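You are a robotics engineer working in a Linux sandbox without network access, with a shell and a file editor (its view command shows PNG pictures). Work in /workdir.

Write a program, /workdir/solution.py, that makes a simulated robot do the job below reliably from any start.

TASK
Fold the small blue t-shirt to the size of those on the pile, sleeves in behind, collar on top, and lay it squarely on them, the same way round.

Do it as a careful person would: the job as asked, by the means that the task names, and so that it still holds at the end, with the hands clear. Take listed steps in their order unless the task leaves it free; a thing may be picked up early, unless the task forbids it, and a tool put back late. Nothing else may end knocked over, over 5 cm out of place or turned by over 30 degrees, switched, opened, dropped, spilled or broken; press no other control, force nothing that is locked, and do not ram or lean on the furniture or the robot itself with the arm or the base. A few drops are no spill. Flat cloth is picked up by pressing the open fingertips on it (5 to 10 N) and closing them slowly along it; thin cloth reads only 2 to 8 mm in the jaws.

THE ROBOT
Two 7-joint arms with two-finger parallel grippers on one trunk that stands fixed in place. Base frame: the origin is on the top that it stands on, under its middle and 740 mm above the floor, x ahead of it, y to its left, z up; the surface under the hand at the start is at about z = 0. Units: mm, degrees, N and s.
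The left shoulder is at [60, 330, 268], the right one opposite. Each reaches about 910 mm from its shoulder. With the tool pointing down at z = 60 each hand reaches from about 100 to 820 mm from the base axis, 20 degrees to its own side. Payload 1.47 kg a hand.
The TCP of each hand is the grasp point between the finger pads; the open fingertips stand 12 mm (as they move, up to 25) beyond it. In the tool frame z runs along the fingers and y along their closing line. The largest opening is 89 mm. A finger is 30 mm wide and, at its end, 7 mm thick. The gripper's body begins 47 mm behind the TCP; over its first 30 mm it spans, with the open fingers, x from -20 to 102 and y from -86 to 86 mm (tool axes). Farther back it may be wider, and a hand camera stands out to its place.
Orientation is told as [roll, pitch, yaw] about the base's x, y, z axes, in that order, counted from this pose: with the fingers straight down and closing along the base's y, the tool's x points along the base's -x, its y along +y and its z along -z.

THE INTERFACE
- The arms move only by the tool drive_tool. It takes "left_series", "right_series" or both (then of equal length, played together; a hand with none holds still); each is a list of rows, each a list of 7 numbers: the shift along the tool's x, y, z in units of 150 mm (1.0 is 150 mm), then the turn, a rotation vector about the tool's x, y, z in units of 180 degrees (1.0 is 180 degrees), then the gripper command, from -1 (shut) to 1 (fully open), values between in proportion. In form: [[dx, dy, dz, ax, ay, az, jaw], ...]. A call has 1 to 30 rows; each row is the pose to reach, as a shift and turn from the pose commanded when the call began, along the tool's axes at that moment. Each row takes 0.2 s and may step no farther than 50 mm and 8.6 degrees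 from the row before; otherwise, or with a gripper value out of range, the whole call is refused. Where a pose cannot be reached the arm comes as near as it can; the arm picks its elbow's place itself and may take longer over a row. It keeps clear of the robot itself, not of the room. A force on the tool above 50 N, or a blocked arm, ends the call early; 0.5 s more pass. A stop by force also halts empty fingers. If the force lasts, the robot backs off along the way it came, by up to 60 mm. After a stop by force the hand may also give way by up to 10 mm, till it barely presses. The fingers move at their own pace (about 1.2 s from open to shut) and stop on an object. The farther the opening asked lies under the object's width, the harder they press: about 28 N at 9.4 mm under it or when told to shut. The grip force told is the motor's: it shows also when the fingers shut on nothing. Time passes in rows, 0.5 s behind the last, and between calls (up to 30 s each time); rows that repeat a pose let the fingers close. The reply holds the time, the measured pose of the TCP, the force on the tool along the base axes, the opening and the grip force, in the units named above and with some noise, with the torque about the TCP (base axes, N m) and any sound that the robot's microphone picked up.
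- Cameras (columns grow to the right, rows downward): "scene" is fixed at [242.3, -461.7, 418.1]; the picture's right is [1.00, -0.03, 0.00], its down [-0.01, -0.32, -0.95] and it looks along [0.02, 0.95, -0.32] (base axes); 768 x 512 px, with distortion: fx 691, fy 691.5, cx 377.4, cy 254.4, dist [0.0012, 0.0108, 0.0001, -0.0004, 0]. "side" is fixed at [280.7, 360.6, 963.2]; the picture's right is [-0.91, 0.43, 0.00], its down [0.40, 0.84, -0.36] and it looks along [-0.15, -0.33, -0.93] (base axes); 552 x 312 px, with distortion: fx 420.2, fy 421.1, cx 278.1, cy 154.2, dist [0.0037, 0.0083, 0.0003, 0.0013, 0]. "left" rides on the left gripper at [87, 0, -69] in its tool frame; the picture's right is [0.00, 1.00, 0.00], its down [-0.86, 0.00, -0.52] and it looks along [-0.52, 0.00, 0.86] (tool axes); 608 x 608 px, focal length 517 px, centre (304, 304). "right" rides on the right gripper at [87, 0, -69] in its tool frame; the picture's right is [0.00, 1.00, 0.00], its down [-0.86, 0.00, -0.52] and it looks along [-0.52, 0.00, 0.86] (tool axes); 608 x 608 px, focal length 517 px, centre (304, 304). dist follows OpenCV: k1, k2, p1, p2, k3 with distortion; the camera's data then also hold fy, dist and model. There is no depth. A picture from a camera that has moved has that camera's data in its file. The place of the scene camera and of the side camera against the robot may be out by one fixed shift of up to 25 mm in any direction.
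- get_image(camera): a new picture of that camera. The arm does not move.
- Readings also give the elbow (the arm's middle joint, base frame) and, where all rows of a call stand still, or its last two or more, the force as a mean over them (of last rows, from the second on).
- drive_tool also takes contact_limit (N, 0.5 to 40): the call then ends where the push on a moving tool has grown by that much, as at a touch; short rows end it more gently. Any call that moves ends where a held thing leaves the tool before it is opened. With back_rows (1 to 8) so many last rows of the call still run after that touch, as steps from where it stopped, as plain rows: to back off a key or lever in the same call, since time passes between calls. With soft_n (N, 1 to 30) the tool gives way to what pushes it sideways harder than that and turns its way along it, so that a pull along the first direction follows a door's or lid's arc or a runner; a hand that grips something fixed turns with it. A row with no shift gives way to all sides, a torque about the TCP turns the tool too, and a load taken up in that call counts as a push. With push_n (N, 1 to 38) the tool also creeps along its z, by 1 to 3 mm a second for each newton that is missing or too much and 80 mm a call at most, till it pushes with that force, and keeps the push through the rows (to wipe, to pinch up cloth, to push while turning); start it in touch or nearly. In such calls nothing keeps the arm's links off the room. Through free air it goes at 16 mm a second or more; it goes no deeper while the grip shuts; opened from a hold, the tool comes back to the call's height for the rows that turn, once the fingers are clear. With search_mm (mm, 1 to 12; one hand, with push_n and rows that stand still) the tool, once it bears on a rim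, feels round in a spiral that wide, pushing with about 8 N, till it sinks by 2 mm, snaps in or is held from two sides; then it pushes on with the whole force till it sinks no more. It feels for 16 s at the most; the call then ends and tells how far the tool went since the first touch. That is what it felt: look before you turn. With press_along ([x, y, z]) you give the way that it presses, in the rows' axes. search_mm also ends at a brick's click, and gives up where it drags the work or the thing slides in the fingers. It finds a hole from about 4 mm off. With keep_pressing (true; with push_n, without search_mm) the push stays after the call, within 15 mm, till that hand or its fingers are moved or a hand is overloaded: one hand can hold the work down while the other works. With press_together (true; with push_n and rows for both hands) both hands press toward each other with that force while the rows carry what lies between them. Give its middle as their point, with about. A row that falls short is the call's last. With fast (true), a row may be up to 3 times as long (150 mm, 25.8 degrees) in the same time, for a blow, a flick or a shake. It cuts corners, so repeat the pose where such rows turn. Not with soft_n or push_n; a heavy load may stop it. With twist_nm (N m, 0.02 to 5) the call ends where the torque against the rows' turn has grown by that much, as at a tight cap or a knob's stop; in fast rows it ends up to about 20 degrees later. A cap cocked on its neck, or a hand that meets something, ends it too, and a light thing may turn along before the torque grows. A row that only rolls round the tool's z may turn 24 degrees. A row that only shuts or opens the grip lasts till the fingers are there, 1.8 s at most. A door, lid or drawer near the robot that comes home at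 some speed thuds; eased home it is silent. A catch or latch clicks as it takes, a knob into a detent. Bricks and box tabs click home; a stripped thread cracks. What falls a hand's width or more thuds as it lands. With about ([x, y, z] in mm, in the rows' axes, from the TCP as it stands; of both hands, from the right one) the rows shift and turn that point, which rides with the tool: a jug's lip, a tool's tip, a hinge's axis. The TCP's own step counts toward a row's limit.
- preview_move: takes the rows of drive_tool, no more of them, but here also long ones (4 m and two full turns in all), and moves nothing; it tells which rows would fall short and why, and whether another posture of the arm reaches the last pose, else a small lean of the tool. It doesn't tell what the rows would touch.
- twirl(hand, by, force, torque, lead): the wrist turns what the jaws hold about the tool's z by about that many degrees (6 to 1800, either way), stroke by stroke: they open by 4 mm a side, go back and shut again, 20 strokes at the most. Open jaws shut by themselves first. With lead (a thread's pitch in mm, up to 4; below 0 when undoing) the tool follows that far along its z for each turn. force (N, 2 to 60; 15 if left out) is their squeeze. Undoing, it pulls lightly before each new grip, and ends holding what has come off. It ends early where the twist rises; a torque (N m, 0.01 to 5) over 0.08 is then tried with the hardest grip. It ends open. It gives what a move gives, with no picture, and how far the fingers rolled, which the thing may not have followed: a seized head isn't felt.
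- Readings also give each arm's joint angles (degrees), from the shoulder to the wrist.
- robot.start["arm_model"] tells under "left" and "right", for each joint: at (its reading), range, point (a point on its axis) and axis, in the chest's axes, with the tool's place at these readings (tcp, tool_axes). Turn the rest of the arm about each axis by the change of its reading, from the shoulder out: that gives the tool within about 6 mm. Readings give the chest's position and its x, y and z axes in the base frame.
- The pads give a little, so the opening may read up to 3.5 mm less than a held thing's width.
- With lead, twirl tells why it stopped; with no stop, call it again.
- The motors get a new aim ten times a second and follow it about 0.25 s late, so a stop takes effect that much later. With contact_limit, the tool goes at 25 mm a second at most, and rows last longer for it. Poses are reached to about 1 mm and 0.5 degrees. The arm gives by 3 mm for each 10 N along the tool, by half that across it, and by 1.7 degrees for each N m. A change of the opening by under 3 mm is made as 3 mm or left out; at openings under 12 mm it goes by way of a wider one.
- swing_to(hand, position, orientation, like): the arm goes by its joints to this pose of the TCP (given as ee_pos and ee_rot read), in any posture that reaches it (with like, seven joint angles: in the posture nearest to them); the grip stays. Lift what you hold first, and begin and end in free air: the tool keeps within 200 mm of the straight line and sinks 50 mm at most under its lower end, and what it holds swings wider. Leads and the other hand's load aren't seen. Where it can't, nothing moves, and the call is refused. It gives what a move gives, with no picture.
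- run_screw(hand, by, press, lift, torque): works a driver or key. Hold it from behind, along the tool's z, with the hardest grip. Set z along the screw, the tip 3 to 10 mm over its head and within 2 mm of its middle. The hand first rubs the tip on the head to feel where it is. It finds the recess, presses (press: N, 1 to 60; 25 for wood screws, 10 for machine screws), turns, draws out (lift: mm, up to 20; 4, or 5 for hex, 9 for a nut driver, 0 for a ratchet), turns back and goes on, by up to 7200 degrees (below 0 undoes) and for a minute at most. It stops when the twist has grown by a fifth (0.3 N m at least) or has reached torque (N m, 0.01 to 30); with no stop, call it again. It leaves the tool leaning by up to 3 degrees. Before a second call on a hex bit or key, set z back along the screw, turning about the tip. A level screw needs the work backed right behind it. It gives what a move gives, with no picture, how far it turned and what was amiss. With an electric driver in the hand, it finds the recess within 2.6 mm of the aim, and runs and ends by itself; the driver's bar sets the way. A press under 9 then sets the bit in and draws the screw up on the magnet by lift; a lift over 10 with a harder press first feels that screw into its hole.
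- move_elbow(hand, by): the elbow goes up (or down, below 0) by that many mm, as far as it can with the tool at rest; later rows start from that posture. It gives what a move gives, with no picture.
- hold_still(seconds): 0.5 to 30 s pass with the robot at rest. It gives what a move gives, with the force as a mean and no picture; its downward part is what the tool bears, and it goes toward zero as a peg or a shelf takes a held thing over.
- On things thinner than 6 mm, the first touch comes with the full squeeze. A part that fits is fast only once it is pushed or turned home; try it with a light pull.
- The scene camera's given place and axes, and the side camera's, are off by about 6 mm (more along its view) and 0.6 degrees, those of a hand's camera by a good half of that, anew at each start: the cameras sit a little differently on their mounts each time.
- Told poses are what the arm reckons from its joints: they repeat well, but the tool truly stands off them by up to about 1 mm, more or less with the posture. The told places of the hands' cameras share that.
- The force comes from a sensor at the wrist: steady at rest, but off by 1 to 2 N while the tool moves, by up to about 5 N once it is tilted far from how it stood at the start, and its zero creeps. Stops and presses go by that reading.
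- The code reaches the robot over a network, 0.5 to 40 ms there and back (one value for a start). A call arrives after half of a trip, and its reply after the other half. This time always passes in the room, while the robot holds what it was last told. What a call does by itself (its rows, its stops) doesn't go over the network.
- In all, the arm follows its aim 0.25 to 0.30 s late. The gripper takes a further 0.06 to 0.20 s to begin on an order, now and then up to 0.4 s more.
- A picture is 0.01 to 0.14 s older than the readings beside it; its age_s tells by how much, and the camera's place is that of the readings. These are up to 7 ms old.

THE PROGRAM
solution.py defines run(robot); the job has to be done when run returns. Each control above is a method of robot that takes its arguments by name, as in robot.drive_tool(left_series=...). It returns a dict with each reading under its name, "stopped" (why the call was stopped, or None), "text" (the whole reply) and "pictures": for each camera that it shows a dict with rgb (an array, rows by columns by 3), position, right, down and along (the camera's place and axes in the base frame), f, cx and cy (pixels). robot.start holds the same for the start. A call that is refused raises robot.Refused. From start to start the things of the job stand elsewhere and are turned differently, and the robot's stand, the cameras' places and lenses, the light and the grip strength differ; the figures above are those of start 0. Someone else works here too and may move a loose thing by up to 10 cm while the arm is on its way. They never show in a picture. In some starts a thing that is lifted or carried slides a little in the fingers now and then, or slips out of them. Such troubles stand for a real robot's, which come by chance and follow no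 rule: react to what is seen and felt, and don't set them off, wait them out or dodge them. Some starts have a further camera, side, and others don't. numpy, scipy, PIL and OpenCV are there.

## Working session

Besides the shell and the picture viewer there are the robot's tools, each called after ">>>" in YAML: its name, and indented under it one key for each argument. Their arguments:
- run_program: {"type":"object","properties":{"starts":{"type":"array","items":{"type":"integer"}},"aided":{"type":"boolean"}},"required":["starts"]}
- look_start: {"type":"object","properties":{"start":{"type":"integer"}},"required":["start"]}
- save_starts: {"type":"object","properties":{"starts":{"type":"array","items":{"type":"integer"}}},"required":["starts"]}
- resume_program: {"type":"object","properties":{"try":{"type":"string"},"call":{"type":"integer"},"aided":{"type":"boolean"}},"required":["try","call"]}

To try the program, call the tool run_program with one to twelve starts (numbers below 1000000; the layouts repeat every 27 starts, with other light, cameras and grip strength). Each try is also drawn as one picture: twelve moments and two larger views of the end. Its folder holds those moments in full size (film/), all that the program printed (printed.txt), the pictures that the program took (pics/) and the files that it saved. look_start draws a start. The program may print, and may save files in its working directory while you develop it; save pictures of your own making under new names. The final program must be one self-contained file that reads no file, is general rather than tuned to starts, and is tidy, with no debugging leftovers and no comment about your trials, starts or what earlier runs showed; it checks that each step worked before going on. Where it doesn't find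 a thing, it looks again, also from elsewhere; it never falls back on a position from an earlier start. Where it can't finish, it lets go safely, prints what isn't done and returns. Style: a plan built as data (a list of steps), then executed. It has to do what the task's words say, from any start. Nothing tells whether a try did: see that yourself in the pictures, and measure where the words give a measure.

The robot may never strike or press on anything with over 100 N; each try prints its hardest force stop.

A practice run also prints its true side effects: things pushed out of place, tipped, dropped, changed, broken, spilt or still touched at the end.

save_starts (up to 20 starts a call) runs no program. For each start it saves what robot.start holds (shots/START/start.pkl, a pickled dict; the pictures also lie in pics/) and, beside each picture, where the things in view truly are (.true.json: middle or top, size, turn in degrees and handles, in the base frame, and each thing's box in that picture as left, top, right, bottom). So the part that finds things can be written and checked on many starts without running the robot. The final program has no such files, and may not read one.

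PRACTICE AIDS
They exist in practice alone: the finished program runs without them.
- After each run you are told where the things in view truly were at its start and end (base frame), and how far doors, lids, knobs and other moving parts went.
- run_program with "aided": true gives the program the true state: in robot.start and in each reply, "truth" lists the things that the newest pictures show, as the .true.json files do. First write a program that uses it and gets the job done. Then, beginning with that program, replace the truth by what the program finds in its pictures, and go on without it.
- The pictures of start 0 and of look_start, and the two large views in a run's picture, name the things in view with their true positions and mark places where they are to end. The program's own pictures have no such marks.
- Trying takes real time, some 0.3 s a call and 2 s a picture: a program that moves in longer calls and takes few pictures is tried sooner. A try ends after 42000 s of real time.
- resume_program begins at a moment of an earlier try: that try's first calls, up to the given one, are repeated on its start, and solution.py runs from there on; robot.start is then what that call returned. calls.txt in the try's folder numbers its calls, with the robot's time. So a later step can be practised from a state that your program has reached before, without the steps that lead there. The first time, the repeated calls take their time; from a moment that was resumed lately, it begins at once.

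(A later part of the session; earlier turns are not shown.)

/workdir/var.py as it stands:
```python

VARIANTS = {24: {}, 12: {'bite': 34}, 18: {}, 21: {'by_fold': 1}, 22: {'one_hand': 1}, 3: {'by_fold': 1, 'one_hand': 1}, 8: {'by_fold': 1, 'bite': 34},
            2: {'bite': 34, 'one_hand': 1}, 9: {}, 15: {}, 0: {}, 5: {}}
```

```bash
cd /workdir && cat job.py
```

```text
PARKED = {hand: pose((310, 330 * SIDE[hand]), 480, 0, opening=OPEN) for hand in HANDS}
HIGH, CLOSE = 680.0, 480.0


class Pile:
    """A folded shirt's rectangle at the height of its top, with the frame at its collar."""

    def __init__(self, view, patch, height):
        self.height = height
        corners = cv2.boxPoints(cv2.minAreaRect(outline(patch).astype(np.float32))).astype(float)
        short, long = sorted((corners[1] - corners[0], corners[2] - corners[1]), key=norm)
        self.width, self.length, self.middle = norm(short), norm(long), corners.mean(0)
        self.fullness = patch.sum() * CELL ** 2 / (self.width * self.length)
        logo = patches(ndimage.binary_fill_holes(cv2.morphologyEx(view.logo(patch).astype(np.uint8), cv2.MORPH_CLOSE, disc(4))), 1200)
        self.logo = GRID[logo[0]].mean(0) if logo else None
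        if logo and long @ (self.logo - self.middle) > 0:
            long = -long
        self.frame = Frame(self.middle + long / 2, heading(long))

    def corners(self, margin=0.0):
        u, v = self.width / 2 + margin, self.length + margin
        return self.frame.to_table([(u, -margin), (u, v), (-u, v), (-u, -margin)])

    def shade(self, view):
        """The cells that the pile covers in a view of the table."""
        foot = self.corners(9)
        top = view.eye[:2] + (foot - view.eye[:2]) * view.eye[2] / (view.eye[2] - self.height)
        return filled(cv2.convexHull(np.vstack([foot, top]).astype(np.float32))[:, 0])


class Job:
    def __init__(self, robot):
        self.arms = Arms(robot)
        self.top = self.room = self.pile = self.site = self.frame = self.patch = self.shirt_at = None
        self.face_up = False

    # Moving

    def move(self, paths, **options):
        stopped = self.arms.go(paths, **options)
        if stopped:
            raise Setback(stopped)

    def travel(self, goals):
        """Takes the empty hands to their goals, one after the other or by their own sides if they would meet."""
        at = dict(self.arms.at)
        goals = {**at, **goals}
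        routes = [[goals]] + [[{**at, h: goals[h]}, goals] for h in HANDS] + [[PARKED, goals]]
        routes += [[PARKED, {**PARKED, h: goals[h]}, goals] for h in HANDS]

        def spare(route):
            stops = [at] + route
            poses = {h: np.vstack([np.linspace(a[h], b[h], 12)[1:-1] for a, b in zip(stops, stops[1:])]) for h in HANDS}
            return min(self.room.ease_of_both(poses).min(), 12) - 2 * len(route)
        route = max(routes, key=spare) if self.room else [goals]
        self.move({h: [stop[h] for stop in route] for h in HANDS}, step=100, turn=22, fast=True)

    def pinch(self, goals, jaws=JAWS, thickness=4.0, force=6.0):
        """Presses the parted fingertips on the cloth and shuts them along it."""
        def backed(p, by):
            return changed(np.r_[p[:3] - by * axes_of(p)[:, 2], p[3:]], opening=jaws)
        self.travel({**PARKED, **{h: changed(backed(p, 20), z=p[2] + 110) for h, p in goals.items()}})
        self.move({h: backed(p, thickness + 7) for h, p in goals.items()}, step=40)
        self.move({h: [self.arms.at[h]] * 4 + [changed(self.arms.at[h], opening=0)] for h in goals}, push_n=force)
        self.check_hold(goals)

    def check_hold(self, hands):
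        for hand in hands:
            if self.arms.opening(hand) < 1.0:
                raise Setback(f"the {hand} hand holds no cloth")

    def put_down(self, paths, step):
        """Carries the cloth along the paths, parts the fingers, brushes on and rises."""
        self.move({h: [changed(p, opening=0) for p in path[:-1]] for h, path in paths.items()}, step=step)
        self.check_hold(paths)
        self.move({h: [path[-2], path[-1], changed(path[-1], z=path[-1][2] + 30), changed(path[-1], z=path[-1][2] + 110)]
                   for h, path in paths.items()}, step=42)

    def turn_over(self, fitted, step, **pinching):
        spare, paths = fitted
        print('FIT', round(spare), {h: np.round([p[0], p[-1]]).astype(int).tolist() for h, p in paths.items()})
        self.pinch({h: path[0] for h, path in paths.items()}, **pinching)
        self.put_down({h: path[1:] for h, path in paths.items()}, step)

    # Looking

    def look(self, xy, height):
        """A picture from straight above, by the hand of that side."""
        hand = "left" if xy[1] > 40 else "right"
        nearest, farthest = (300, 480) if height > CLOSE else (200, 600)
        x = np.clip(xy[0], nearest, min(farthest, self.room.wall - 110))
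        self.travel({**PARKED, hand: eye([x, xy[1], height], 0, 0)})
        return self.arms.picture(hand)

    def look_at_whole(self, xy, z):
        """A close view that shows the whole patch of cloth next to xy."""
        for height in (CLOSE, CLOSE, HIGH):
            view = View(self.look(xy, height), z)
            found = patches(view.cloth, 6000)
            if found:
                patch = min(found, key=lambda p: norm(GRID[p] - xy).min())
                middle = GRID[patch].mean(0)
                if view.whole(patch) and norm(middle - xy) < 45:
                    return view, patch
                xy = middle
        return None, None

    def find_shirt(self, height, z):
        """Looks for the shirt where it was last, then all over the table, until all of it has been seen."""
        views, xy = [], self.shirt_at
        elsewhere = [(380, 10), (380, 300), (380, -280)]
        for _ in range(7):
            views.append(View(self.look(xy, height), z))
            seen = np.any([v.seen for v in views], axis=0)
            found = patches(merged(views, [v.cloth & ~self.pile.shade(v) for v in views]), 9000)
            if not found and not elsewhere:
                break
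            if not found:
                xy, height = elsewhere.pop(0), HIGH
                continue
            self.patch = ndimage.binary_fill_holes(found[0])
            self.shirt_at = GRID[self.patch].mean(0)
            cut = (depth_in(self.patch) > -5) & ~seen
            if not cut.any() or len(views) > 3:
                self.face_up = merged(views, [v.logo(self.patch & v.cloth) for v in views]).sum() * CELL ** 2 > 250
                return
            xy, height = (GRID[cut].mean(0) + self.shirt_at) / 2, HIGH
        raise Setback("the shirt is not to be seen")

    def find_pile(self, xy):
        view, patch = self.look_at_whole(xy, self.pile.height if self.pile else 60.0)
        if view is None:
            return None
        pile = Pile(view, patch, self.pile.height if self.pile else 60.0)
        if pile.fullness < 0.85 or pile.logo is None:
            return None
        if self.pile:
            return pile
        aside = View(self.look(view.eye[:2] + [0, 110 if view.eye[1] < -150 or view.eye[1] > 40 else -110], CLOSE), 60.0)
        again = [Pile(aside, p, 60.0).logo for p in patches(aside.cloth, 6000)]
        shifts = [logo - pile.logo for logo in again if logo is not None and norm(logo - pile.logo) < 25]
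        base = aside.eye[:2] - view.eye[:2]
        height = view.eye[2] - (view.eye[2] - 60.0) / (1 - shifts[0] @ base / (base @ base)) if shifts else 60.0
        view = View(view.picture, height)
        return Pile(view, min(patches(view.cloth, 6000), key=lambda p: norm(GRID[p] - pile.middle).min()), height)

    # The steps

    def survey(self):
        wide = {"left": eye([380, 300, HIGH], 0, 0), "right": eye([380, -280, HIGH], 0, 0)}
        self.move({h: [changed(self.arms.at[h], xy=wide[h][:2] + [40, 0], z=420, spin=0.6 * self.arms.at[h][3]), wide[h]] for h in HANDS},
                  step=90, turn=20, fast=True)
        views = [View(self.arms.picture(hand), 0) for hand in HANDS]
        self.travel({"left": eye([380, 10, HIGH], 0, 0), "right": PARKED["right"]})
        views.append(View(self.arms.picture("left"), 0))
        cloth = np.any([v.cloth for v in views], axis=0) & np.all([v.cloth | ~v.seen for v in views], axis=0)
        found = patches(cloth, 3000)
        if not found:
            raise Setback("no cloth is to be seen")
        self.top = bare_top(views, cloth)
        self.room = Room(self.top, cloth)
        found.sort(key=lambda p: GRID[p].mean(0)[1])
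        for patch in found:
            self.pile = self.find_pile(GRID[patch].mean(0))
            if self.pile:
                break
        else:
            raise Setback("the pile is not to be seen")
        print('PILE', self.pile.middle, self.pile.frame.angle, self.pile.width, self.pile.length, self.pile.height, self.pile.fullness, 'wall', self.room.wall)
        self.room = Room(self.top, filled(self.pile.corners(5)))
        loose = patches(cloth & ~filled(self.pile.corners(20)), 3000)
        self.shirt_at = GRID[loose[0]].mean(0) if loose else np.array([380.0, 10.0])
        self.site = self.room.site(FOOTPRINT, lambda f: folding_merit(self.room, f), np.arange(-60, 61, 15))
        print('SITE', self.site.origin, self.site.angle, np.array(folding_merit(self.room, self.site)))

    def spread(self):
        """Lifts the shirt by two ends and lays it out, until it lies flat and face down where it can be folded."""
        held, height = None, CLOSE if self.patch is None else HIGH
        for _ in range(VAR.get('spreads', 3)):
            self.find_shirt(height, 5.0)
            self.frame = lying_open(self.patch)
            print('STATE', self.patch.sum() * 4, 'up' if self.face_up else 'no logo', self.frame and (self.frame.origin, self.frame.angle))
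            if self.frame and not self.face_up and min(folding_merit(self.room, self.frame)) > -15:
                return
            ring = outline(self.patch)
            hems = [(a, b) for _, a, b in straight_edges(ring) if held is None or norm(held - (a + b) / 2) > 90]
            if hems:
                self.lay_out_by_hem(*hems[0])
                held = None
            else:
                held = self.lay_out_by_tips(ring, held)
            height = HIGH
        raise Setback("the shirt does not lie flat")

    def lay_out_by_tips(self, ring, held):
        """Takes the two tips that lie farthest apart, but not the same two again; returns where it let go."""
        def merit(pair):
            a, b = pair[0][0], pair[1][0]
            again = held is not None and norm(held - (a + b) / 2) < 70
            return norm(a - b) - 0.3 * (pair[0][2] + pair[1][2]) - 300 * again
        pairs = sorted(combinations(tips(ring, widest=160), 2), key=merit, reverse=True)
        for pair in pairs:
            grips = [pose(place + 20 * inward, 0, heading(inward)) for place, inward, _ in pair]
            spare, paths = self.fit_lift(grips, self.site)
            if spare > -10:
                print('TIPS', pair, spare)
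                self.pinch({h: path[0] for h, path in paths.items()}, jaws=50, thickness=8)
                return self.lay_out(paths, self.site, 530)
        raise Setback("no two ends of the shirt are within reach")

    def lay_out_by_hem(self, first, second):
        along, depth = unit(second - first), depth_in(self.patch)
        inward = turned(along, 90)
        grips = []
        for corner, way in ((first, along), (second, -along)):
            for offset in range(21, 50, 4):
                line = corner + offset * way + np.arange(-25, 40)[:, None] * inward
                edge = line[np.argmax(sample(depth, line) > 0)]
                if sample(depth, edge + BITE * inward) > 12:
                    break
            grips.append(pose(edge + INSET * inward, 0, heading(way)))
        spare, paths = self.fit_lift(grips, self.site)
        print('HEM', first, second, spare)
        self.pinch({h: path[0] for h, path in paths.items()})
        self.lay_out(paths, self.site, 2 * HALF_WIDTH)

    def fit_lift(self, grips, site):
        """Paths that lift two grips to hang over the site, each turned to face the other."""
        fits = []
        for left, right in (grips, grips[::-1]):
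            line, width = heading(left - right), norm((left - right)[:2])
            swing = wrap(site.angle + 90 - line) if abs(site.angle) < 90 else wrap(site.angle - 90 - line)
            middle, above = (left + right)[:2] / 2, site.to_table((0, 170))
            paths = {}
            for hand, grip in zip(HANDS, (left, right)):
                facing = wrap(line + 90 + 90 * SIDE[hand] - grip[3])
                paths[hand] = [pose(middle + t * (above - middle) + SIDE[hand] * width / 2 * toward(line + t * swing), z,
                                    grip[3] + t * (swing + facing)) for t, z in ((0, 0), (0.15, 120), (0.6, 290), (1, HANG + 50))]
            fits.append(self.room.fit(paths))
        return max(fits, key=lambda fitted: fitted[0])

    def lay_out(self, lift, site, widest):
        """Lifts the pinched shirt, draws it taut and lays it on the site; returns where it let go."""
        self.move({hand: path[1:] for hand, path in lift.items()})
        self.check_hold(HANDS)
        at = self.arms.at
        line = at["left"][:2] - at["right"][:2]
        slack = max(widest - norm(line), 10) / 2
        stopped = self.arms.go({h: changed(at[h], xy=at[h][:2] + SIDE[h] * slack * unit(line)) for h in HANDS}, step=10, contact_limit=2.0)
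        self.check_hold(HANDS)
        tip = {h: at[h][:3] + FINGERTIP * axes_of(at[h])[:, 2] for h in HANDS}
        width = norm(tip["left"] - tip["right"]) - (VAR.get('relax', 8) if stopped else 0)
        print('WIDTH', norm(line), width)
        if lay_merit(self.room, site, width) < -5:
            footprint = np.array([(u * width / 2, v) for u in (-1, -0.5, 0, 0.5, 1) for v in np.linspace(120, LENGTH, 6)])
            site = self.room.site(footprint, lambda f: [lay_merit(self.room, f, width)], site.angle + np.arange(-45, 46, 15))
        spare, paths = self.room.fit(lay_paths(site, width, self.room.wall), at)
        print('LAY', spare)
        self.put_down(paths, 48)
        self.shirt_at = site.to_table((0, 235))
        return site.to_table((0, HANG))

    def fold_side(self, side):
        profile, crease = Profile(self.patch, self.frame), self.pile.width / 2 + VAR.get('wide', 0)
        hem = profile.bottom(side * (HALF_WIDTH - 25))
        corner = np.array([profile.side(side, hem - 30), hem])
        v = np.arange(60, 216, 2.0)
        out = profile.side(side, v)
        shows = out.max() > HALF_WIDTH + 22
        middle = v[out > max(out.max() - 55, HALF_WIDTH + 20)].mean() if shows else 130.0
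        sleeve = np.array([profile.side(side, middle), middle])
        print('SIDE', side, 'crease', crease, 'sleeve', sleeve, 'corner', corner)
        self.turn_over(fit_side(self.room, self.frame, side, crease, sleeve, CUFF if shows else sleeve, corner), 30)
        self.shirt_at = self.frame.to_table((0, 230))
        self.find_shirt(HIGH, 6.0)
        self.frame = settled(self.patch, self.frame, {-1: HALF_WIDTH} if side > 0 else {1: None, -1: None})
        self.report()

    def report(self):
        p = Profile(self.patch, self.frame); v = np.array([50, 100, 150, 200, 260, 320, 380, 420]); u = np.arange(-80, 81, 20)
        print('FRAME', self.frame.origin, round(self.frame.angle, 1), 'L', p.side(1, v), 'R', p.side(-1, v), 'top', p.top(u), 'bottom', p.bottom(u))

    def fold_hem(self):
        profile = Profile(self.patch, self.frame)
        v = profile.bottom(0) - 30
        across = [side * (profile.side(side, v) - 24) for side in (1, -1)]
        if VAR.get('one_hand'):
            across = [np.mean(across)]
        paths = hem_paths(self.frame, [(u, profile.bottom(u)) for u in across], self.pile.length - 3)
        fitted = self.room.best_fit(*paths) if len(paths) == 2 else max((self.room.fit({h: paths[0]}) for h in HANDS), key=lambda f: f[0])
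        self.turn_over(fitted, 36, thickness=10, force=8)
        self.shirt_at = self.frame.to_table((0, 115))
        self.find_shirt(CLOSE, 12.0)
        self.frame = settled(self.patch, self.frame, {1: None, -1: None}, (60, 190))
        self.report()

    def stack(self):
        profile, frame = Profile(self.patch, self.frame), self.frame
        self.pile = pile = self.find_pile(self.pile.middle) or self.pile
        v = np.arange(60, 190, 10)
        u = np.median(profile.side(1, v) - profile.side(-1, v)) / 2
        top, bottom = profile.top(u), np.median(profile.bottom(u + np.arange(-60, 61, 10)))
        shift, bite, z = (pile.length - bottom) / 2, VAR.get('bite', 44), pile.height
        jaws = bite + 14
        if VAR.get('by_fold'):
            hang = bottom - bite
            take = frame.path([(u, bottom - bite + jaws / 2, 0), (u, bottom - 0.7 * hang, 0.75 * hang), (u, 30, z + hang + 50)], 90, lets_go=False)
            course = [(shift + 5, z + hang + 45), (shift, z + hang - 5), (shift + 0.62 * hang, z + 0.52 * hang), (shift + hang + 5, z + 22)]
        else:
            hang = bottom - top - bite
            take = frame.path([(u, top + bite - jaws / 2, 0), (u, top + 0.7 * hang, 0.75 * hang), (u, bottom - 30, z + hang + 50)], 90, lets_go=False)
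            end = bottom + shift
            course = [(end - 8, z + hang + 45), (end - 8, z + hang - 5), (end - 8 - 0.62 * hang, z + 0.52 * hang), (end - hang - 3, z + 22)]
        fits = []
        for hand in HANDS:
            for half_turn in (180, -180):
                give = pile.frame.path([(0, v, z) for v, z in course], 90)
                spin = take[0][3] + wrap(pile.frame.angle - frame.angle) + half_turn
                spare, paths = self.room.fit({hand: take + [changed(p, spin=spin) for p in give]})
                fits.append((spare - 10 * (hand == "left"), paths))
        spare, paths = max(fits, key=lambda fitted: fitted[0])
        (hand, path), = paths.items()
        print('STACK', round(spare), hand, top, bottom, np.round(path).astype(int).tolist())
        self.pinch({hand: path[0]}, jaws=jaws, thickness=16, force=8)
        self.move({hand: path[1:4]}, step=40)
        self.arms.picture('scene')
        self.put_down({hand: path[4:]}, 25)
        self.look(pile.middle, CLOSE)
        self.arms.picture('scene')


PLAN = [
    ("find the shirt and the pile", Job.survey, ()),
    ("spread the shirt out face down", Job.spread, ()),
    ("fold one side and its sleeve in", Job.fold_side, (1,)),
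    ("fold the other side and its sleeve in", Job.fold_side, (-1,)),
    ("fold the hem up", Job.fold_hem, ()),
    ("lay the shirt on the pile", Job.stack, ()),
]


def run(robot):
    job = Job(robot)
    for name, step, arguments in PLAN:
        print('STEP', name)
        step(job, *arguments)
```

```bash
cd /workdir && ./mk.sh base.py top.py plan.py folds.py job.py var.py && cat tmp/t5.py && (time timeout 550 python tmp/t5.py 0 5 9 15 2 2>&1 | tail -60)
```

```text
"""Offline dry run with a drawn shirt that follows the steps."""
import os,sys,time; sys.path.insert(0,'/workdir')
exec(open('/workdir/tmp/p1.py').read().split("if __name__")[0])
os.chdir('/workdir/tmp')
from fake import Fake
exec(open('/workdir/solution.py').read())
J={}
_init=Job.__init__
def init(self,r): _init(self,r); J['j']=self; J['stage']=0
Job.__init__=init
def hook(name):
    f=getattr(Job,name)
    def g(self,*a,**k):
        r=f(self,*a,**k); J['stage']+=1; return r
    setattr(Job,name,g)
hook('put_down')
src=pickle.load(open('/workdir/runs/007_start24/v_003_run_left.pkl','rb')); sv=View(src,8); heap=outline(min(patches(sv.cloth,9000),key=lambda p:norm(GRID[p].mean(0)-[325,50])))-[325,50]
s1=pickle.load(open('/workdir/runs/007_start24/v_015_look_left.pkl','rb')); laid=Frame((260+417,113),0).from_table(outline(patches(View(s1,5).cloth,9000)[0]))
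def draw(st):
    room,pf,T=truth_room(st); w=WALL.get(st,760); yb=YB[st]; c=np.array(T['own_corners'])[:,:2]; ang=heading(np.array(T['neck'][:2])-T['centre'][:2])-80.5
    def pics(s,P,h):
        im=np.full((608,608,3),(190,165,115),np.uint8)
        def poly(pts,z,col): cv2.fillPoly(im,[np.clip(project(P,np.c_[pts,np.full(len(pts),z)]),-3000,3000).astype(np.int32)],col)
        poly(rect((w-306,yb),250,200,0),30,(120,90,40)); poly(rect((w,0),20,3000,0),0,(20,20,20)); poly(rect((w-61,yb+10),100,160,0),0,(250,250,250))
        B=(55,70,110); k=J['stage']; f=J['j'].site
        circ=np.array([0,143])+32*toward(np.arange(0,360,20))
        for z in(0,30,62): poly(pf.to_table([(94,0),(94,229),(-94,229),(-94,0)]),z,B)
        poly(pf.to_table(circ),62,(220,220,215))
        if k==0: poly(turned(heap,ang)+T['centre'][:2],8,B)
        elif k==1: poly(f.to_table(laid),4,B)
        elif k<6:
            S=resample(SHAPE,4)
            if k>=3: S[:,0]=np.minimum(S[:,0],96-12*S[:,1]/445)
            if k>=4: S[:,0]=np.maximum(S[:,0],-96+12*S[:,1]/445)
            if k>=5: S[:,1]=np.minimum(S[:,1],226)
            poly(f.to_table(S),4,B)
        return im
    return pics
for st in map(int,sys.argv[1:]):
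    F=Fake(st,draw(st)); t=time.time(); _LOG=open(f'log{st}.txt','w'); VAR.clear(); run(F); _LOG.flush()
    L=open(f'log{st}.txt').read().split('\n'); builtins.print(st,f"cpu {time.time()-t:.0f} sim {F.st['time_s']:.0f}",' '.join(l.split()[0]+':'+(l.split()[-1][:5] if l[:3] in('TIP','HEM','LAY') else l.split()[1]) for l in L if l[:4] in('TIPS','HEM ','LAY ','FIT ','STAC','CRAS')),[l for l in L if l[:4]=='SITE'])
0 cpu 4 sim 91 TIPS:18.25 LAY:11.25 HEM:18.25 LAY:11.25 FIT:8 FIT:25 FIT:8 STACK:-17 ['SITE [625.7 255. ] 7.774396052431033 [11.2 10.  11.5 25. ]']
5 cpu 5 sim 95 TIPS:8.746 LAY:7.75 HEM:11.25 LAY:7.75 FIT:9 FIT:15 FIT:12 STACK:6 ['SITE [702.7 234.1] -6.88806631330548 [ 7.8 15.   9.8 14.4]']
9 cpu 4 sim 91 TIPS:15.44 LAY:7.75 HEM:16.86 LAY:7.75 FIT:25 FIT:21 FIT:12 STACK:-2 ['SITE [710.9 207.2] 6.1772397672074035 [ 7.8 15.  25.  19.7]']
15 cpu 4 sim 89 TIPS:20.62 LAY:5.495 HEM:25.0 LAY:4.180 FIT:16 FIT:13 FIT:3 STACK:-18 ['SITE [537.3 116.4] 8.38414256591983 [ 5.5  4.  16.5 11.7]']
2 cpu 3 sim 91 TIPS:18.25 LAY:11.25 HEM:18.25 LAY:11.25 FIT:25 FIT:25 FIT:25 STACK:25 ['SITE [ 674.4 -143.6] -14.862825788751703 [11.2 21.8 25.  25. ]']
real	0m20.746s
user	0m20.552s
sys	0m0.453s
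```

>>> run_program:
  starts: [24,12,18,21,22,3,8,2,9,15,0,5]
  aided: true

```text
start 24: the program ran to its end; ended at 73 s after 36 calls; force stops 0; side effects: none; picture: runs/010_start24/film.png
truly, at the start (base frame, mm): small blue t-shirt middle [325.0, 50.0, 26.0], its own corners (two of the hem, then the upper outer ends) [[342.0, 40.0, 1.0], [318.0, 103.0, 1.0], [303.0, 142.0, 5.0], [378.0, -34.0, 1.0]], the middle of its top edge [344.0, 163.0, 1.0], 24% lying open; folded blue t-shirt middle [363.0, -308.0, 52.0], turned -77.0 degrees; folded blue t-shirt middle [368.0, -299.0, 31.0], turned -76.0 degrees; folded blue t-shirt middle [364.0, -305.0, 10.0], turned -79.0 degrees; clothes basket middle [454.0, 510.0, 25.0], turned -90.0 degrees; washing powder box middle [699.0, 520.0, 65.0], turned -85.0 degrees
truly, at the end (base frame, mm): small blue t-shirt middle [431.0, 80.0, 5.0], its own corners (two of the hem, then the upper outer ends) [[239.0, -120.0, 9.0], [189.0, 178.0, 16.0], [501.0, 259.0, 1.0], [531.0, -94.0, 1.0]], the middle of its top edge [633.0, 116.0, 2.0], 90% lying open; folded blue t-shirt middle [363.0, -308.0, 52.0], turned -77.0 degrees; folded blue t-shirt middle [368.0, -299.0, 31.0], turned -76.0 degrees; folded blue t-shirt middle [364.0, -305.0, 10.0], turned -79.0 degrees
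tion.py", line 1037, in run
    _run(Spy(robot))
    ~~~~^^^^^^^^^^^^
  File "solution.py", line 989, in run
    step(job, *arguments)
    ~~~~^^^^^^^^^^^^^^^^^
  File "solution.py", line 836, in spread
    raise Setback("the shirt does not lie flat")
<run_path>.Setback: the shirt does not lie flat

start 12: the program ran to its end; ended at 80 s after 38 calls; force stops 0; side effects: none; picture: runs/010_start12/film.png
truly, at the start (base frame, mm): small blue t-shirt middle [313.0, -3.0, 26.0], its own corners (two of the hem, then the upper outer ends) [[331.0, -7.0, 1.0], [289.0, 45.0, 1.0], [262.0, 77.0, 5.0], [389.0, -65.0, 1.0]], the middle of its top edge [295.0, 111.0, 1.0], 24% lying open; folded blue t-shirt middle [290.0, -360.0, 52.0], turned -77.0 degrees; folded blue t-shirt middle [296.0, -350.0, 31.0], turned -76.0 degrees; folded blue t-shirt middle [292.0, -356.0, 10.0], turned -79.0 degrees; clothes basket middle [404.0, 460.0, 25.0], turned -90.0 degrees
truly, at the end (base frame, mm): small blue t-shirt middle [388.0, 48.0, 7.0], its own corners (two of the hem, then the upper outer ends) [[511.0, 189.0, 4.0], [623.0, -55.0, 4.0], [368.0, -121.0, 1.0], [271.0, 254.0, 1.0]], the middle of its top edge [213.0, 7.0, 2.0], 78% lying open; clothes basket middle [404.0, 460.0, 25.0], turned -90.0 degrees; folded blue t-shirt middle [290.0, -360.0, 52.0], turned -77.0 degrees; folded blue t-shirt middle [296.0, -350.0, 31.0], turned -76.0 degrees; folded blue t-shirt middle [292.0, -356.0, 10.0], turned -79.0 degrees
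tion.py", line 1037, in run
    _run(Spy(robot))
    ~~~~^^^^^^^^^^^^
  File "solution.py", line 989, in run
    step(job, *arguments)
    ~~~~^^^^^^^^^^^^^^^^^
  File "solution.py", line 836, in spread
    raise Setback("the shirt does not lie flat")
<run_path>.Setback: the shirt does not lie flat

start 18: the program ran to its end; ended at 70 s after 36 calls; force stops 0; side effects: none; picture: runs/010_start18/film.png
truly, at the start (base frame, mm): small blue t-shirt middle [321.0, 2.0, 26.0], its own corners (two of the hem, then the upper outer ends) [[340.0, 3.0, 1.0], [286.0, 42.0, 1.0], [251.0, 66.0, 5.0], [411.0, -38.0, 1.0]], the middle of its top edge [274.0, 107.0, 1.0], 24% lying open; folded blue t-shirt middle [290.0, -366.0, 52.0], turned -65.0 degrees; folded blue t-shirt middle [292.0, -364.0, 31.0], turned -64.0 degrees; folded blue t-shirt middle [290.0, -371.0, 10.0], turned -66.0 degrees; clothes basket middle [454.0, 510.0, 25.0], turned -90.0 degrees
truly, at the end (base frame, mm): small blue t-shirt middle [386.0, -22.0, 5.0], its own corners (two of the hem, then the upper outer ends) [[178.0, -190.0, 9.0], [155.0, 119.0, 8.0], [446.0, 162.0, 1.0], [462.0, -204.0, 1.0]], the middle of its top edge [587.0, -8.0, 2.0], 90% lying open; folded blue t-shirt middle [290.0, -366.0, 52.0], turned -65.0 degrees; folded blue t-shirt middle [292.0, -364.0, 31.0], turned -64.0 degrees; folded blue t-shirt middle [290.0, -371.0, 10.0], turned -66.0 degrees
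tion.py", line 1037, in run
    _run(Spy(robot))
    ~~~~^^^^^^^^^^^^
  File "solution.py", line 989, in run
    step(job, *arguments)
    ~~~~^^^^^^^^^^^^^^^^^
  File "solution.py", line 836, in spread
    raise Setback("the shirt does not lie flat")
<run_path>.Setback: the shirt does not lie flat

start 21: the program ran to its end; ended at 75 s after 36 calls; force stops 0; side effects: none; picture: runs/010_start21/film.png
truly, at the start (base frame, mm): small blue t-shirt middle [300.0, -40.0, 26.0], its own corners (two of the hem, then the upper outer ends) [[318.0, -45.0, 1.0], [278.0, 9.0, 1.0], [253.0, 42.0, 5.0], [373.0, -106.0, 1.0]], the middle of its top edge [288.0, 74.0, 1.0], 24% lying open; folded blue t-shirt middle [349.0, -353.0, 52.0], turned -67.0 degrees; folded blue t-shirt middle [352.0, -350.0, 31.0], turned -66.0 degrees; folded blue t-shirt middle [350.0, -356.0, 10.0], turned -68.0 degrees; clothes basket middle [454.0, 410.0, 25.0], turned -90.0 degrees
truly, at the end (base frame, mm): small blue t-shirt middle [454.0, 12.0, 5.0], its own corners (two of the hem, then the upper outer ends) [[204.0, -102.0, 3.0], [262.0, 190.0, 9.0], [626.0, 197.0, 6.0], [507.0, -165.0, 1.0]], the middle of its top edge [654.0, -25.0, 2.0], 90% lying open; folded blue t-shirt middle [349.0, -353.0, 52.0], turned -67.0 degrees; folded blue t-shirt middle [352.0, -350.0, 31.0], turned -66.0 degrees; folded blue t-shirt middle [350.0, -356.0, 10.0], turned -68.0 degrees; clothes basket middle [454.0, 410.0, 25.0], turned -90.0 degrees
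tion.py", line 1037, in run
    _run(Spy(robot))
    ~~~~^^^^^^^^^^^^
  File "solution.py", line 989, in run
    step(job, *arguments)
    ~~~~^^^^^^^^^^^^^^^^^
  File "solution.py", line 836, in spread
    raise Setback("the shirt does not lie flat")
<run_path>.Setback: the shirt does not lie flat

start 22: the program ran to its end; ended at 68 s after 36 calls; force stops 0; side effects: none; picture: runs/010_start22/film.png
truly, at the start (base frame, mm): small blue t-shirt middle [327.0, 69.0, 26.0], its own corners (two of the hem, then the upper outer ends) [[344.0, 62.0, 1.0], [309.0, 120.0, 1.0], [287.0, 155.0, 5.0], [394.0, -3.0, 1.0]], the middle of its top edge [324.0, 184.0, 1.0], 24% lying open; folded blue t-shirt middle [367.0, -391.0, 52.0], turned -75.0 degrees; folded blue t-shirt middle [372.0, -383.0, 31.0], turned -73.0 degrees; clothes basket middle [454.0, 510.0, 25.0], turned -90.0 degrees; folded blue t-shirt middle [368.0, -388.0, 10.0], turned -76.0 degrees
truly, at the end (base frame, mm): small blue t-shirt middle [450.0, 19.0, 4.0], its own corners (two of the hem, then the upper outer ends) [[284.0, -204.0, 3.0], [190.0, 82.0, 10.0], [488.0, 277.0, 3.0], [596.0, -111.0, 1.0]], the middle of its top edge [640.0, 86.0, 2.0], 95% lying open; folded blue t-shirt middle [367.0, -391.0, 52.0], turned -75.0 degrees; folded blue t-shirt middle [372.0, -383.0, 31.0], turned -73.0 degrees; folded blue t-shirt middle [368.0, -388.0, 10.0], turned -76.0 degrees
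tion.py", line 1037, in run
    _run(Spy(robot))
    ~~~~^^^^^^^^^^^^
  File "solution.py", line 989, in run
    step(job, *arguments)
    ~~~~^^^^^^^^^^^^^^^^^
  File "solution.py", line 836, in spread
    raise Setback("the shirt does not lie flat")
<run_path>.Setback: the shirt does not lie flat

start 3: the program ran to its end; ended at 77 s after 36 calls; force stops 0; side effects: none; picture: runs/010_start3/film.png
truly, at the start (base frame, mm): small blue t-shirt middle [343.0, 5.0, 26.0], its own corners (two of the hem, then the upper outer ends) [[358.0, -7.0, 1.0], [342.0, 58.0, 1.0], [331.0, 99.0, 5.0], [386.0, -84.0, 1.0]], the middle of its top edge [375.0, 115.0, 1.0], 24% lying open; folded blue t-shirt middle [378.0, -311.0, 52.0], turned -103.0 degrees; folded blue t-shirt middle [384.0, -314.0, 31.0], turned -102.0 degrees; folded blue t-shirt middle [377.0, -317.0, 10.0], turned -105.0 degrees; clothes basket middle [454.0, 510.0, 25.0], turned -90.0 degrees
truly, at the end (base frame, mm): small blue t-shirt middle [451.0, 70.0, 4.0], its own corners (two of the hem, then the upper outer ends) [[260.0, -132.0, 12.0], [205.0, 167.0, 6.0], [514.0, 310.0, 1.0], [596.0, -118.0, 4.0]], the middle of its top edge [650.0, 113.0, 2.0], 95% lying open; folded blue t-shirt middle [378.0, -311.0, 52.0], turned -103.0 degrees; folded blue t-shirt middle [384.0, -314.0, 31.0], turned -102.0 degrees; folded blue t-shirt middle [377.0, -317.0, 10.0], turned -105.0 degrees
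tion.py", line 1037, in run
    _run(Spy(robot))
    ~~~~^^^^^^^^^^^^
  File "solution.py", line 989, in run
    step(job, *arguments)
    ~~~~^^^^^^^^^^^^^^^^^
  File "solution.py", line 836, in spread
    raise Setback("the shirt does not lie flat")
<run_path>.Setback: the shirt does not lie flat

start 8: the program ran to its end; ended at 58 s after 26 calls; force stops 1, the hardest at 60 N; side effects: wear pile is still touched; wear tee is still touched; picture: runs/010_start8/film.png
truly, at the start (base frame, mm): small blue t-shirt middle [296.0, 68.0, 26.0], its own corners (two of the hem, then the upper outer ends) [[313.0, 60.0, 1.0], [284.0, 120.0, 1.0], [266.0, 158.0, 5.0], [355.0, -11.0, 1.0]], the middle of its top edge [306.0, 183.0, 1.0], 23% lying open; folded blue t-shirt middle [448.0, -291.0, 52.0], turned -113.0 degrees; folded blue t-shirt middle [454.0, -287.0, 31.0], turned -112.0 degrees; folded blue t-shirt middle [446.0, -289.0, 10.0], turned -115.0 degrees; clothes basket middle [454.0, 510.0, 25.0], turned -90.0 degrees
truly, at the end (base frame, mm): small blue t-shirt middle [367.0, 86.0, 20.0], its own corners (two of the hem, then the upper outer ends) [[373.0, -194.0, 69.0], [549.0, -23.0, 2.0], [407.0, 296.0, 1.0], [411.0, 124.0, 9.0]], the middle of its top edge [304.0, 251.0, 47.0], 50% lying open; folded blue t-shirt middle [444.0, -293.0, 50.0], turned -110.0 degrees; folded blue t-shirt middle [449.0, -290.0, 31.0], turned -110.0 degrees; folded blue t-shirt middle [443.0, -291.0, 10.0], turned -113.0 degrees; clothes basket middle [454.0, 510.0, 25.0], turned -90.0 degrees
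^^^^^^^^^^^^^^^^^^^^^^^^^^^^^^^^^^^^^^^^^^^^^^^^^^
  File "solution.py", line 685, in move
    raise Setback(stopped)
<run_path>.Setback: stopped in row 18 (right hand): the force on the tool passed its limit at 60 N (the readings are from after the stop); the commanded pose is now the measured one

start 2: the program ran to its end; ended at 76 s after 38 calls; force stops 0; side effects: none; picture: runs/010_start2/film.png
truly, at the start (base frame, mm): small blue t-shirt middle [351.0, -131.0, 26.0], its own corners (two of the hem, then the upper outer ends) [[367.0, -141.0, 1.0], [345.0, -78.0, 1.0], [330.0, -39.0, 5.0], [402.0, -215.0, 1.0]], the middle of its top edge [372.0, -18.0, 1.0], 23% lying open; folded blue t-shirt middle [228.0, -549.0, 52.0], turned -69.0 degrees; folded blue t-shirt middle [231.0, -545.0, 31.0], turned -68.0 degrees; folded blue t-shirt middle [229.0, -551.0, 10.0], turned -71.0 degrees
truly, at the end (base frame, mm): small blue t-shirt middle [473.0, -93.0, 6.0], its own corners (two of the hem, then the upper outer ends) [[302.0, -302.0, 3.0], [222.0, -7.0, 5.0], [526.0, 133.0, 2.0], [587.0, -249.0, 1.0]], the middle of its top edge [672.0, -39.0, 2.0], 88% lying open; folded blue t-shirt middle [228.0, -549.0, 52.0], turned -69.0 degrees; folded blue t-shirt middle [231.0, -545.0, 31.0], turned -68.0 degrees; folded blue t-shirt middle [229.0, -551.0, 10.0], turned -71.0 degrees; clothes basket middle [454.0, 310.0, 25.0], turned -90.0 degrees
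tion.py", line 1037, in run
    _run(Spy(robot))
    ~~~~^^^^^^^^^^^^
  File "solution.py", line 989, in run
    step(job, *arguments)
    ~~~~^^^^^^^^^^^^^^^^^
  File "solution.py", line 836, in spread
    raise Setback("the shirt does not lie flat")
<run_path>.Setback: the shirt does not lie flat

start 9: the program ran to its end; ended at 77 s after 36 calls; force stops 0; side effects: none; picture: runs/010_start9/film.png
truly, at the start (base frame, mm): small blue t-shirt middle [403.0, 135.0, 26.0], its own corners (two of the hem, then the upper outer ends) [[420.0, 127.0, 1.0], [388.0, 186.0, 1.0], [367.0, 223.0, 5.0], [466.0, 59.0, 1.0]], the middle of its top edge [406.0, 250.0, 1.0], 24% lying open; folded blue t-shirt middle [435.0, -130.0, 52.0], turned -111.0 degrees; folded blue t-shirt middle [440.0, -128.0, 31.0], turned -110.0 degrees; folded blue t-shirt middle [432.0, -130.0, 10.0], turned -112.0 degrees; clothes basket middle [454.0, 660.0, 25.0], turned -90.0 degrees
truly, at the end (base frame, mm): small blue t-shirt middle [484.0, 264.0, 9.0], its own corners (two of the hem, then the upper outer ends) [[244.0, 151.0, 10.0], [298.0, 448.0, 9.0], [647.0, 385.0, 38.0], [533.0, 93.0, 1.0]], the middle of its top edge [660.0, 245.0, 2.0], 80% lying open; clothes basket middle [454.0, 660.0, 25.0], turned -90.0 degrees; folded blue t-shirt middle [435.0, -130.0, 52.0], turned -111.0 degrees; folded blue t-shirt middle [440.0, -128.0, 31.0], turned -110.0 degrees; folded blue t-shirt middle [432.0, -130.0, 10.0], turned -112.0 degrees
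tion.py", line 1037, in run
    _run(Spy(robot))
    ~~~~^^^^^^^^^^^^
  File "solution.py", line 989, in run
    step(job, *arguments)
    ~~~~^^^^^^^^^^^^^^^^^
  File "solution.py", line 836, in spread
    raise Setback("the shirt does not lie flat")
<run_path>.Setback: the shirt does not lie flat

start 15: the program ran to its end; ended at 63 s after 27 calls; force stops 0; side effects: wear tee is still touched; picture: runs/010_start15/film.png
truly, at the start (base frame, mm): small blue t-shirt middle [162.0, 74.0, 26.0], its own corners (two of the hem, then the upper outer ends) [[179.0, 65.0, 1.0], [153.0, 127.0, 1.0], [136.0, 165.0, 5.0], [218.0, -7.0, 1.0]], the middle of its top edge [177.0, 188.0, 1.0], 24% lying open; folded blue t-shirt middle [280.0, -231.0, 52.0], turned -99.0 degrees; folded blue t-shirt middle [285.0, -233.0, 31.0], turned -98.0 degrees; folded blue t-shirt middle [279.0, -240.0, 10.0], turned -101.0 degrees; washing powder box middle [499.0, 520.0, 65.0], turned -85.0 degrees
truly, at the end (base frame, mm): small blue t-shirt middle [248.0, 116.0, 7.0], its own corners (two of the hem, then the upper outer ends) [[162.0, 387.0, 7.0], [395.0, 248.0, 2.0], [334.0, -86.0, 6.0], [364.0, 131.0, 7.0]], the middle of its top edge [216.0, -62.0, 19.0], 56% lying open; clothes basket middle [254.0, 510.0, 25.0], turned -90.0 degrees; folded blue t-shirt middle [285.0, -233.0, 31.0], turned -98.0 degrees; folded blue t-shirt middle [279.0, -240.0, 10.0], turned -101.0 degrees; folded blue t-shirt middle [280.0, -231.0, 52.0], turned -99.0 degrees; washing powder box middle [499.0, 520.0, 65.0], turned -85.0 degrees
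h, path in paths.items()}, step=42)
               ^^^^^^^^^^^^^^^^^^^^^^^^^^^^^^^^^^^^^^^
  File "solution.py", line 685, in move
    raise Setback(stopped)
<run_path>.Setback: stopped in row 6 (left hand): the arm was blocked (arm near the robot's body); the commanded pose is now the measured one

start 0: the program ran to its end; ended at 79 s after 35 calls; force stops 1, the hardest at 106 N; side effects: wear pile is still touched; wear tee is still touched; picture: runs/010_start0/film.png
truly, at the start (base frame, mm): small blue t-shirt middle [292.0, 147.0, 26.0], its own corners (two of the hem, then the upper outer ends) [[309.0, 139.0, 1.0], [279.0, 199.0, 1.0], [260.0, 237.0, 5.0], [353.0, 70.0, 1.0]], the middle of its top edge [299.0, 262.0, 1.0], 24% lying open; folded blue t-shirt middle [315.0, -107.0, 52.0], turned -70.0 degrees; clothes basket middle [354.0, 660.0, 25.0], turned -90.0 degrees; folded blue t-shirt middle [318.0, -103.0, 31.0], turned -68.0 degrees; folded blue t-shirt middle [316.0, -109.0, 10.0], turned -71.0 degrees; washing powder box middle [599.0, 670.0, 65.0], turned -85.0 degrees
truly, at the end (base frame, mm): small blue t-shirt middle [314.0, 231.0, 14.0], its own corners (two of the hem, then the upper outer ends) [[262.0, -33.0, 78.0], [381.0, 191.0, 2.0], [239.0, 453.0, 33.0], [506.0, 147.0, 13.0]], the middle of its top edge [403.0, 377.0, 2.0], 54% lying open; folded blue t-shirt middle [308.0, -113.0, 50.0], turned -67.0 degrees; folded blue t-shirt middle [311.0, -109.0, 31.0], turned -67.0 degrees; folded blue t-shirt middle [310.0, -118.0, 10.0], turned -69.0 degrees; clothes basket middle [354.0, 660.0, 25.0], turned -90.0 degrees; washing powder box middle [599.0, 670.0, 65.0], turned -85.0 degrees
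^^^^^^^^^^^^^^^^^^^^^^^^^^^^^^^^^^^^^^^^^^^^^^^^^
  File "solution.py", line 685, in move
    raise Setback(stopped)
<run_path>.Setback: stopped in row 17 (right hand): the force on the tool passed its limit at 106 N (the readings are from after the stop); the commanded pose is now the measured one

start 5: the program ran to its end; ended at 78 s after 36 calls; force stops 0; side effects: none; picture: runs/010_start5/film.png
truly, at the start (base frame, mm): small blue t-shirt middle [401.0, 285.0, 26.0], its own corners (two of the hem, then the upper outer ends) [[419.0, 282.0, 1.0], [373.0, 331.0, 1.0], [344.0, 361.0, 5.0], [481.0, 228.0, 1.0]], the middle of its top edge [374.0, 397.0, 1.0], 24% lying open; folded blue t-shirt middle [231.0, 9.0, 52.0], turned -117.0 degrees; folded blue t-shirt middle [236.0, 15.0, 31.0], turned -116.0 degrees; clothes basket middle [454.0, 760.0, 25.0], turned -90.0 degrees; folded blue t-shirt middle [228.0, 12.0, 10.0], turned -118.0 degrees
truly, at the end (base frame, mm): small blue t-shirt middle [501.0, 249.0, 9.0], its own corners (two of the hem, then the upper outer ends) [[264.0, 144.0, 3.0], [337.0, 440.0, 7.0], [665.0, 370.0, 14.0], [534.0, 57.0, 1.0]], the middle of its top edge [665.0, 222.0, 2.0], 78% lying open; folded blue t-shirt middle [231.0, 9.0, 52.0], turned -117.0 degrees; folded blue t-shirt middle [236.0, 15.0, 31.0], turned -116.0 degrees; folded blue t-shirt middle [228.0, 12.0, 10.0], turned -118.0 degrees; clothes basket middle [454.0, 760.0, 25.0], turned -90.0 degrees
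tion.py", line 1037, in run
    _run(Spy(robot))
    ~~~~^^^^^^^^^^^^
  File "solution.py", line 989, in run
    step(job, *arguments)
    ~~~~^^^^^^^^^^^^^^^^^
  File "solution.py", line 836, in spread
    raise Setback("the shirt does not lie flat")
<run_path>.Setback: the shirt does not lie flat
```

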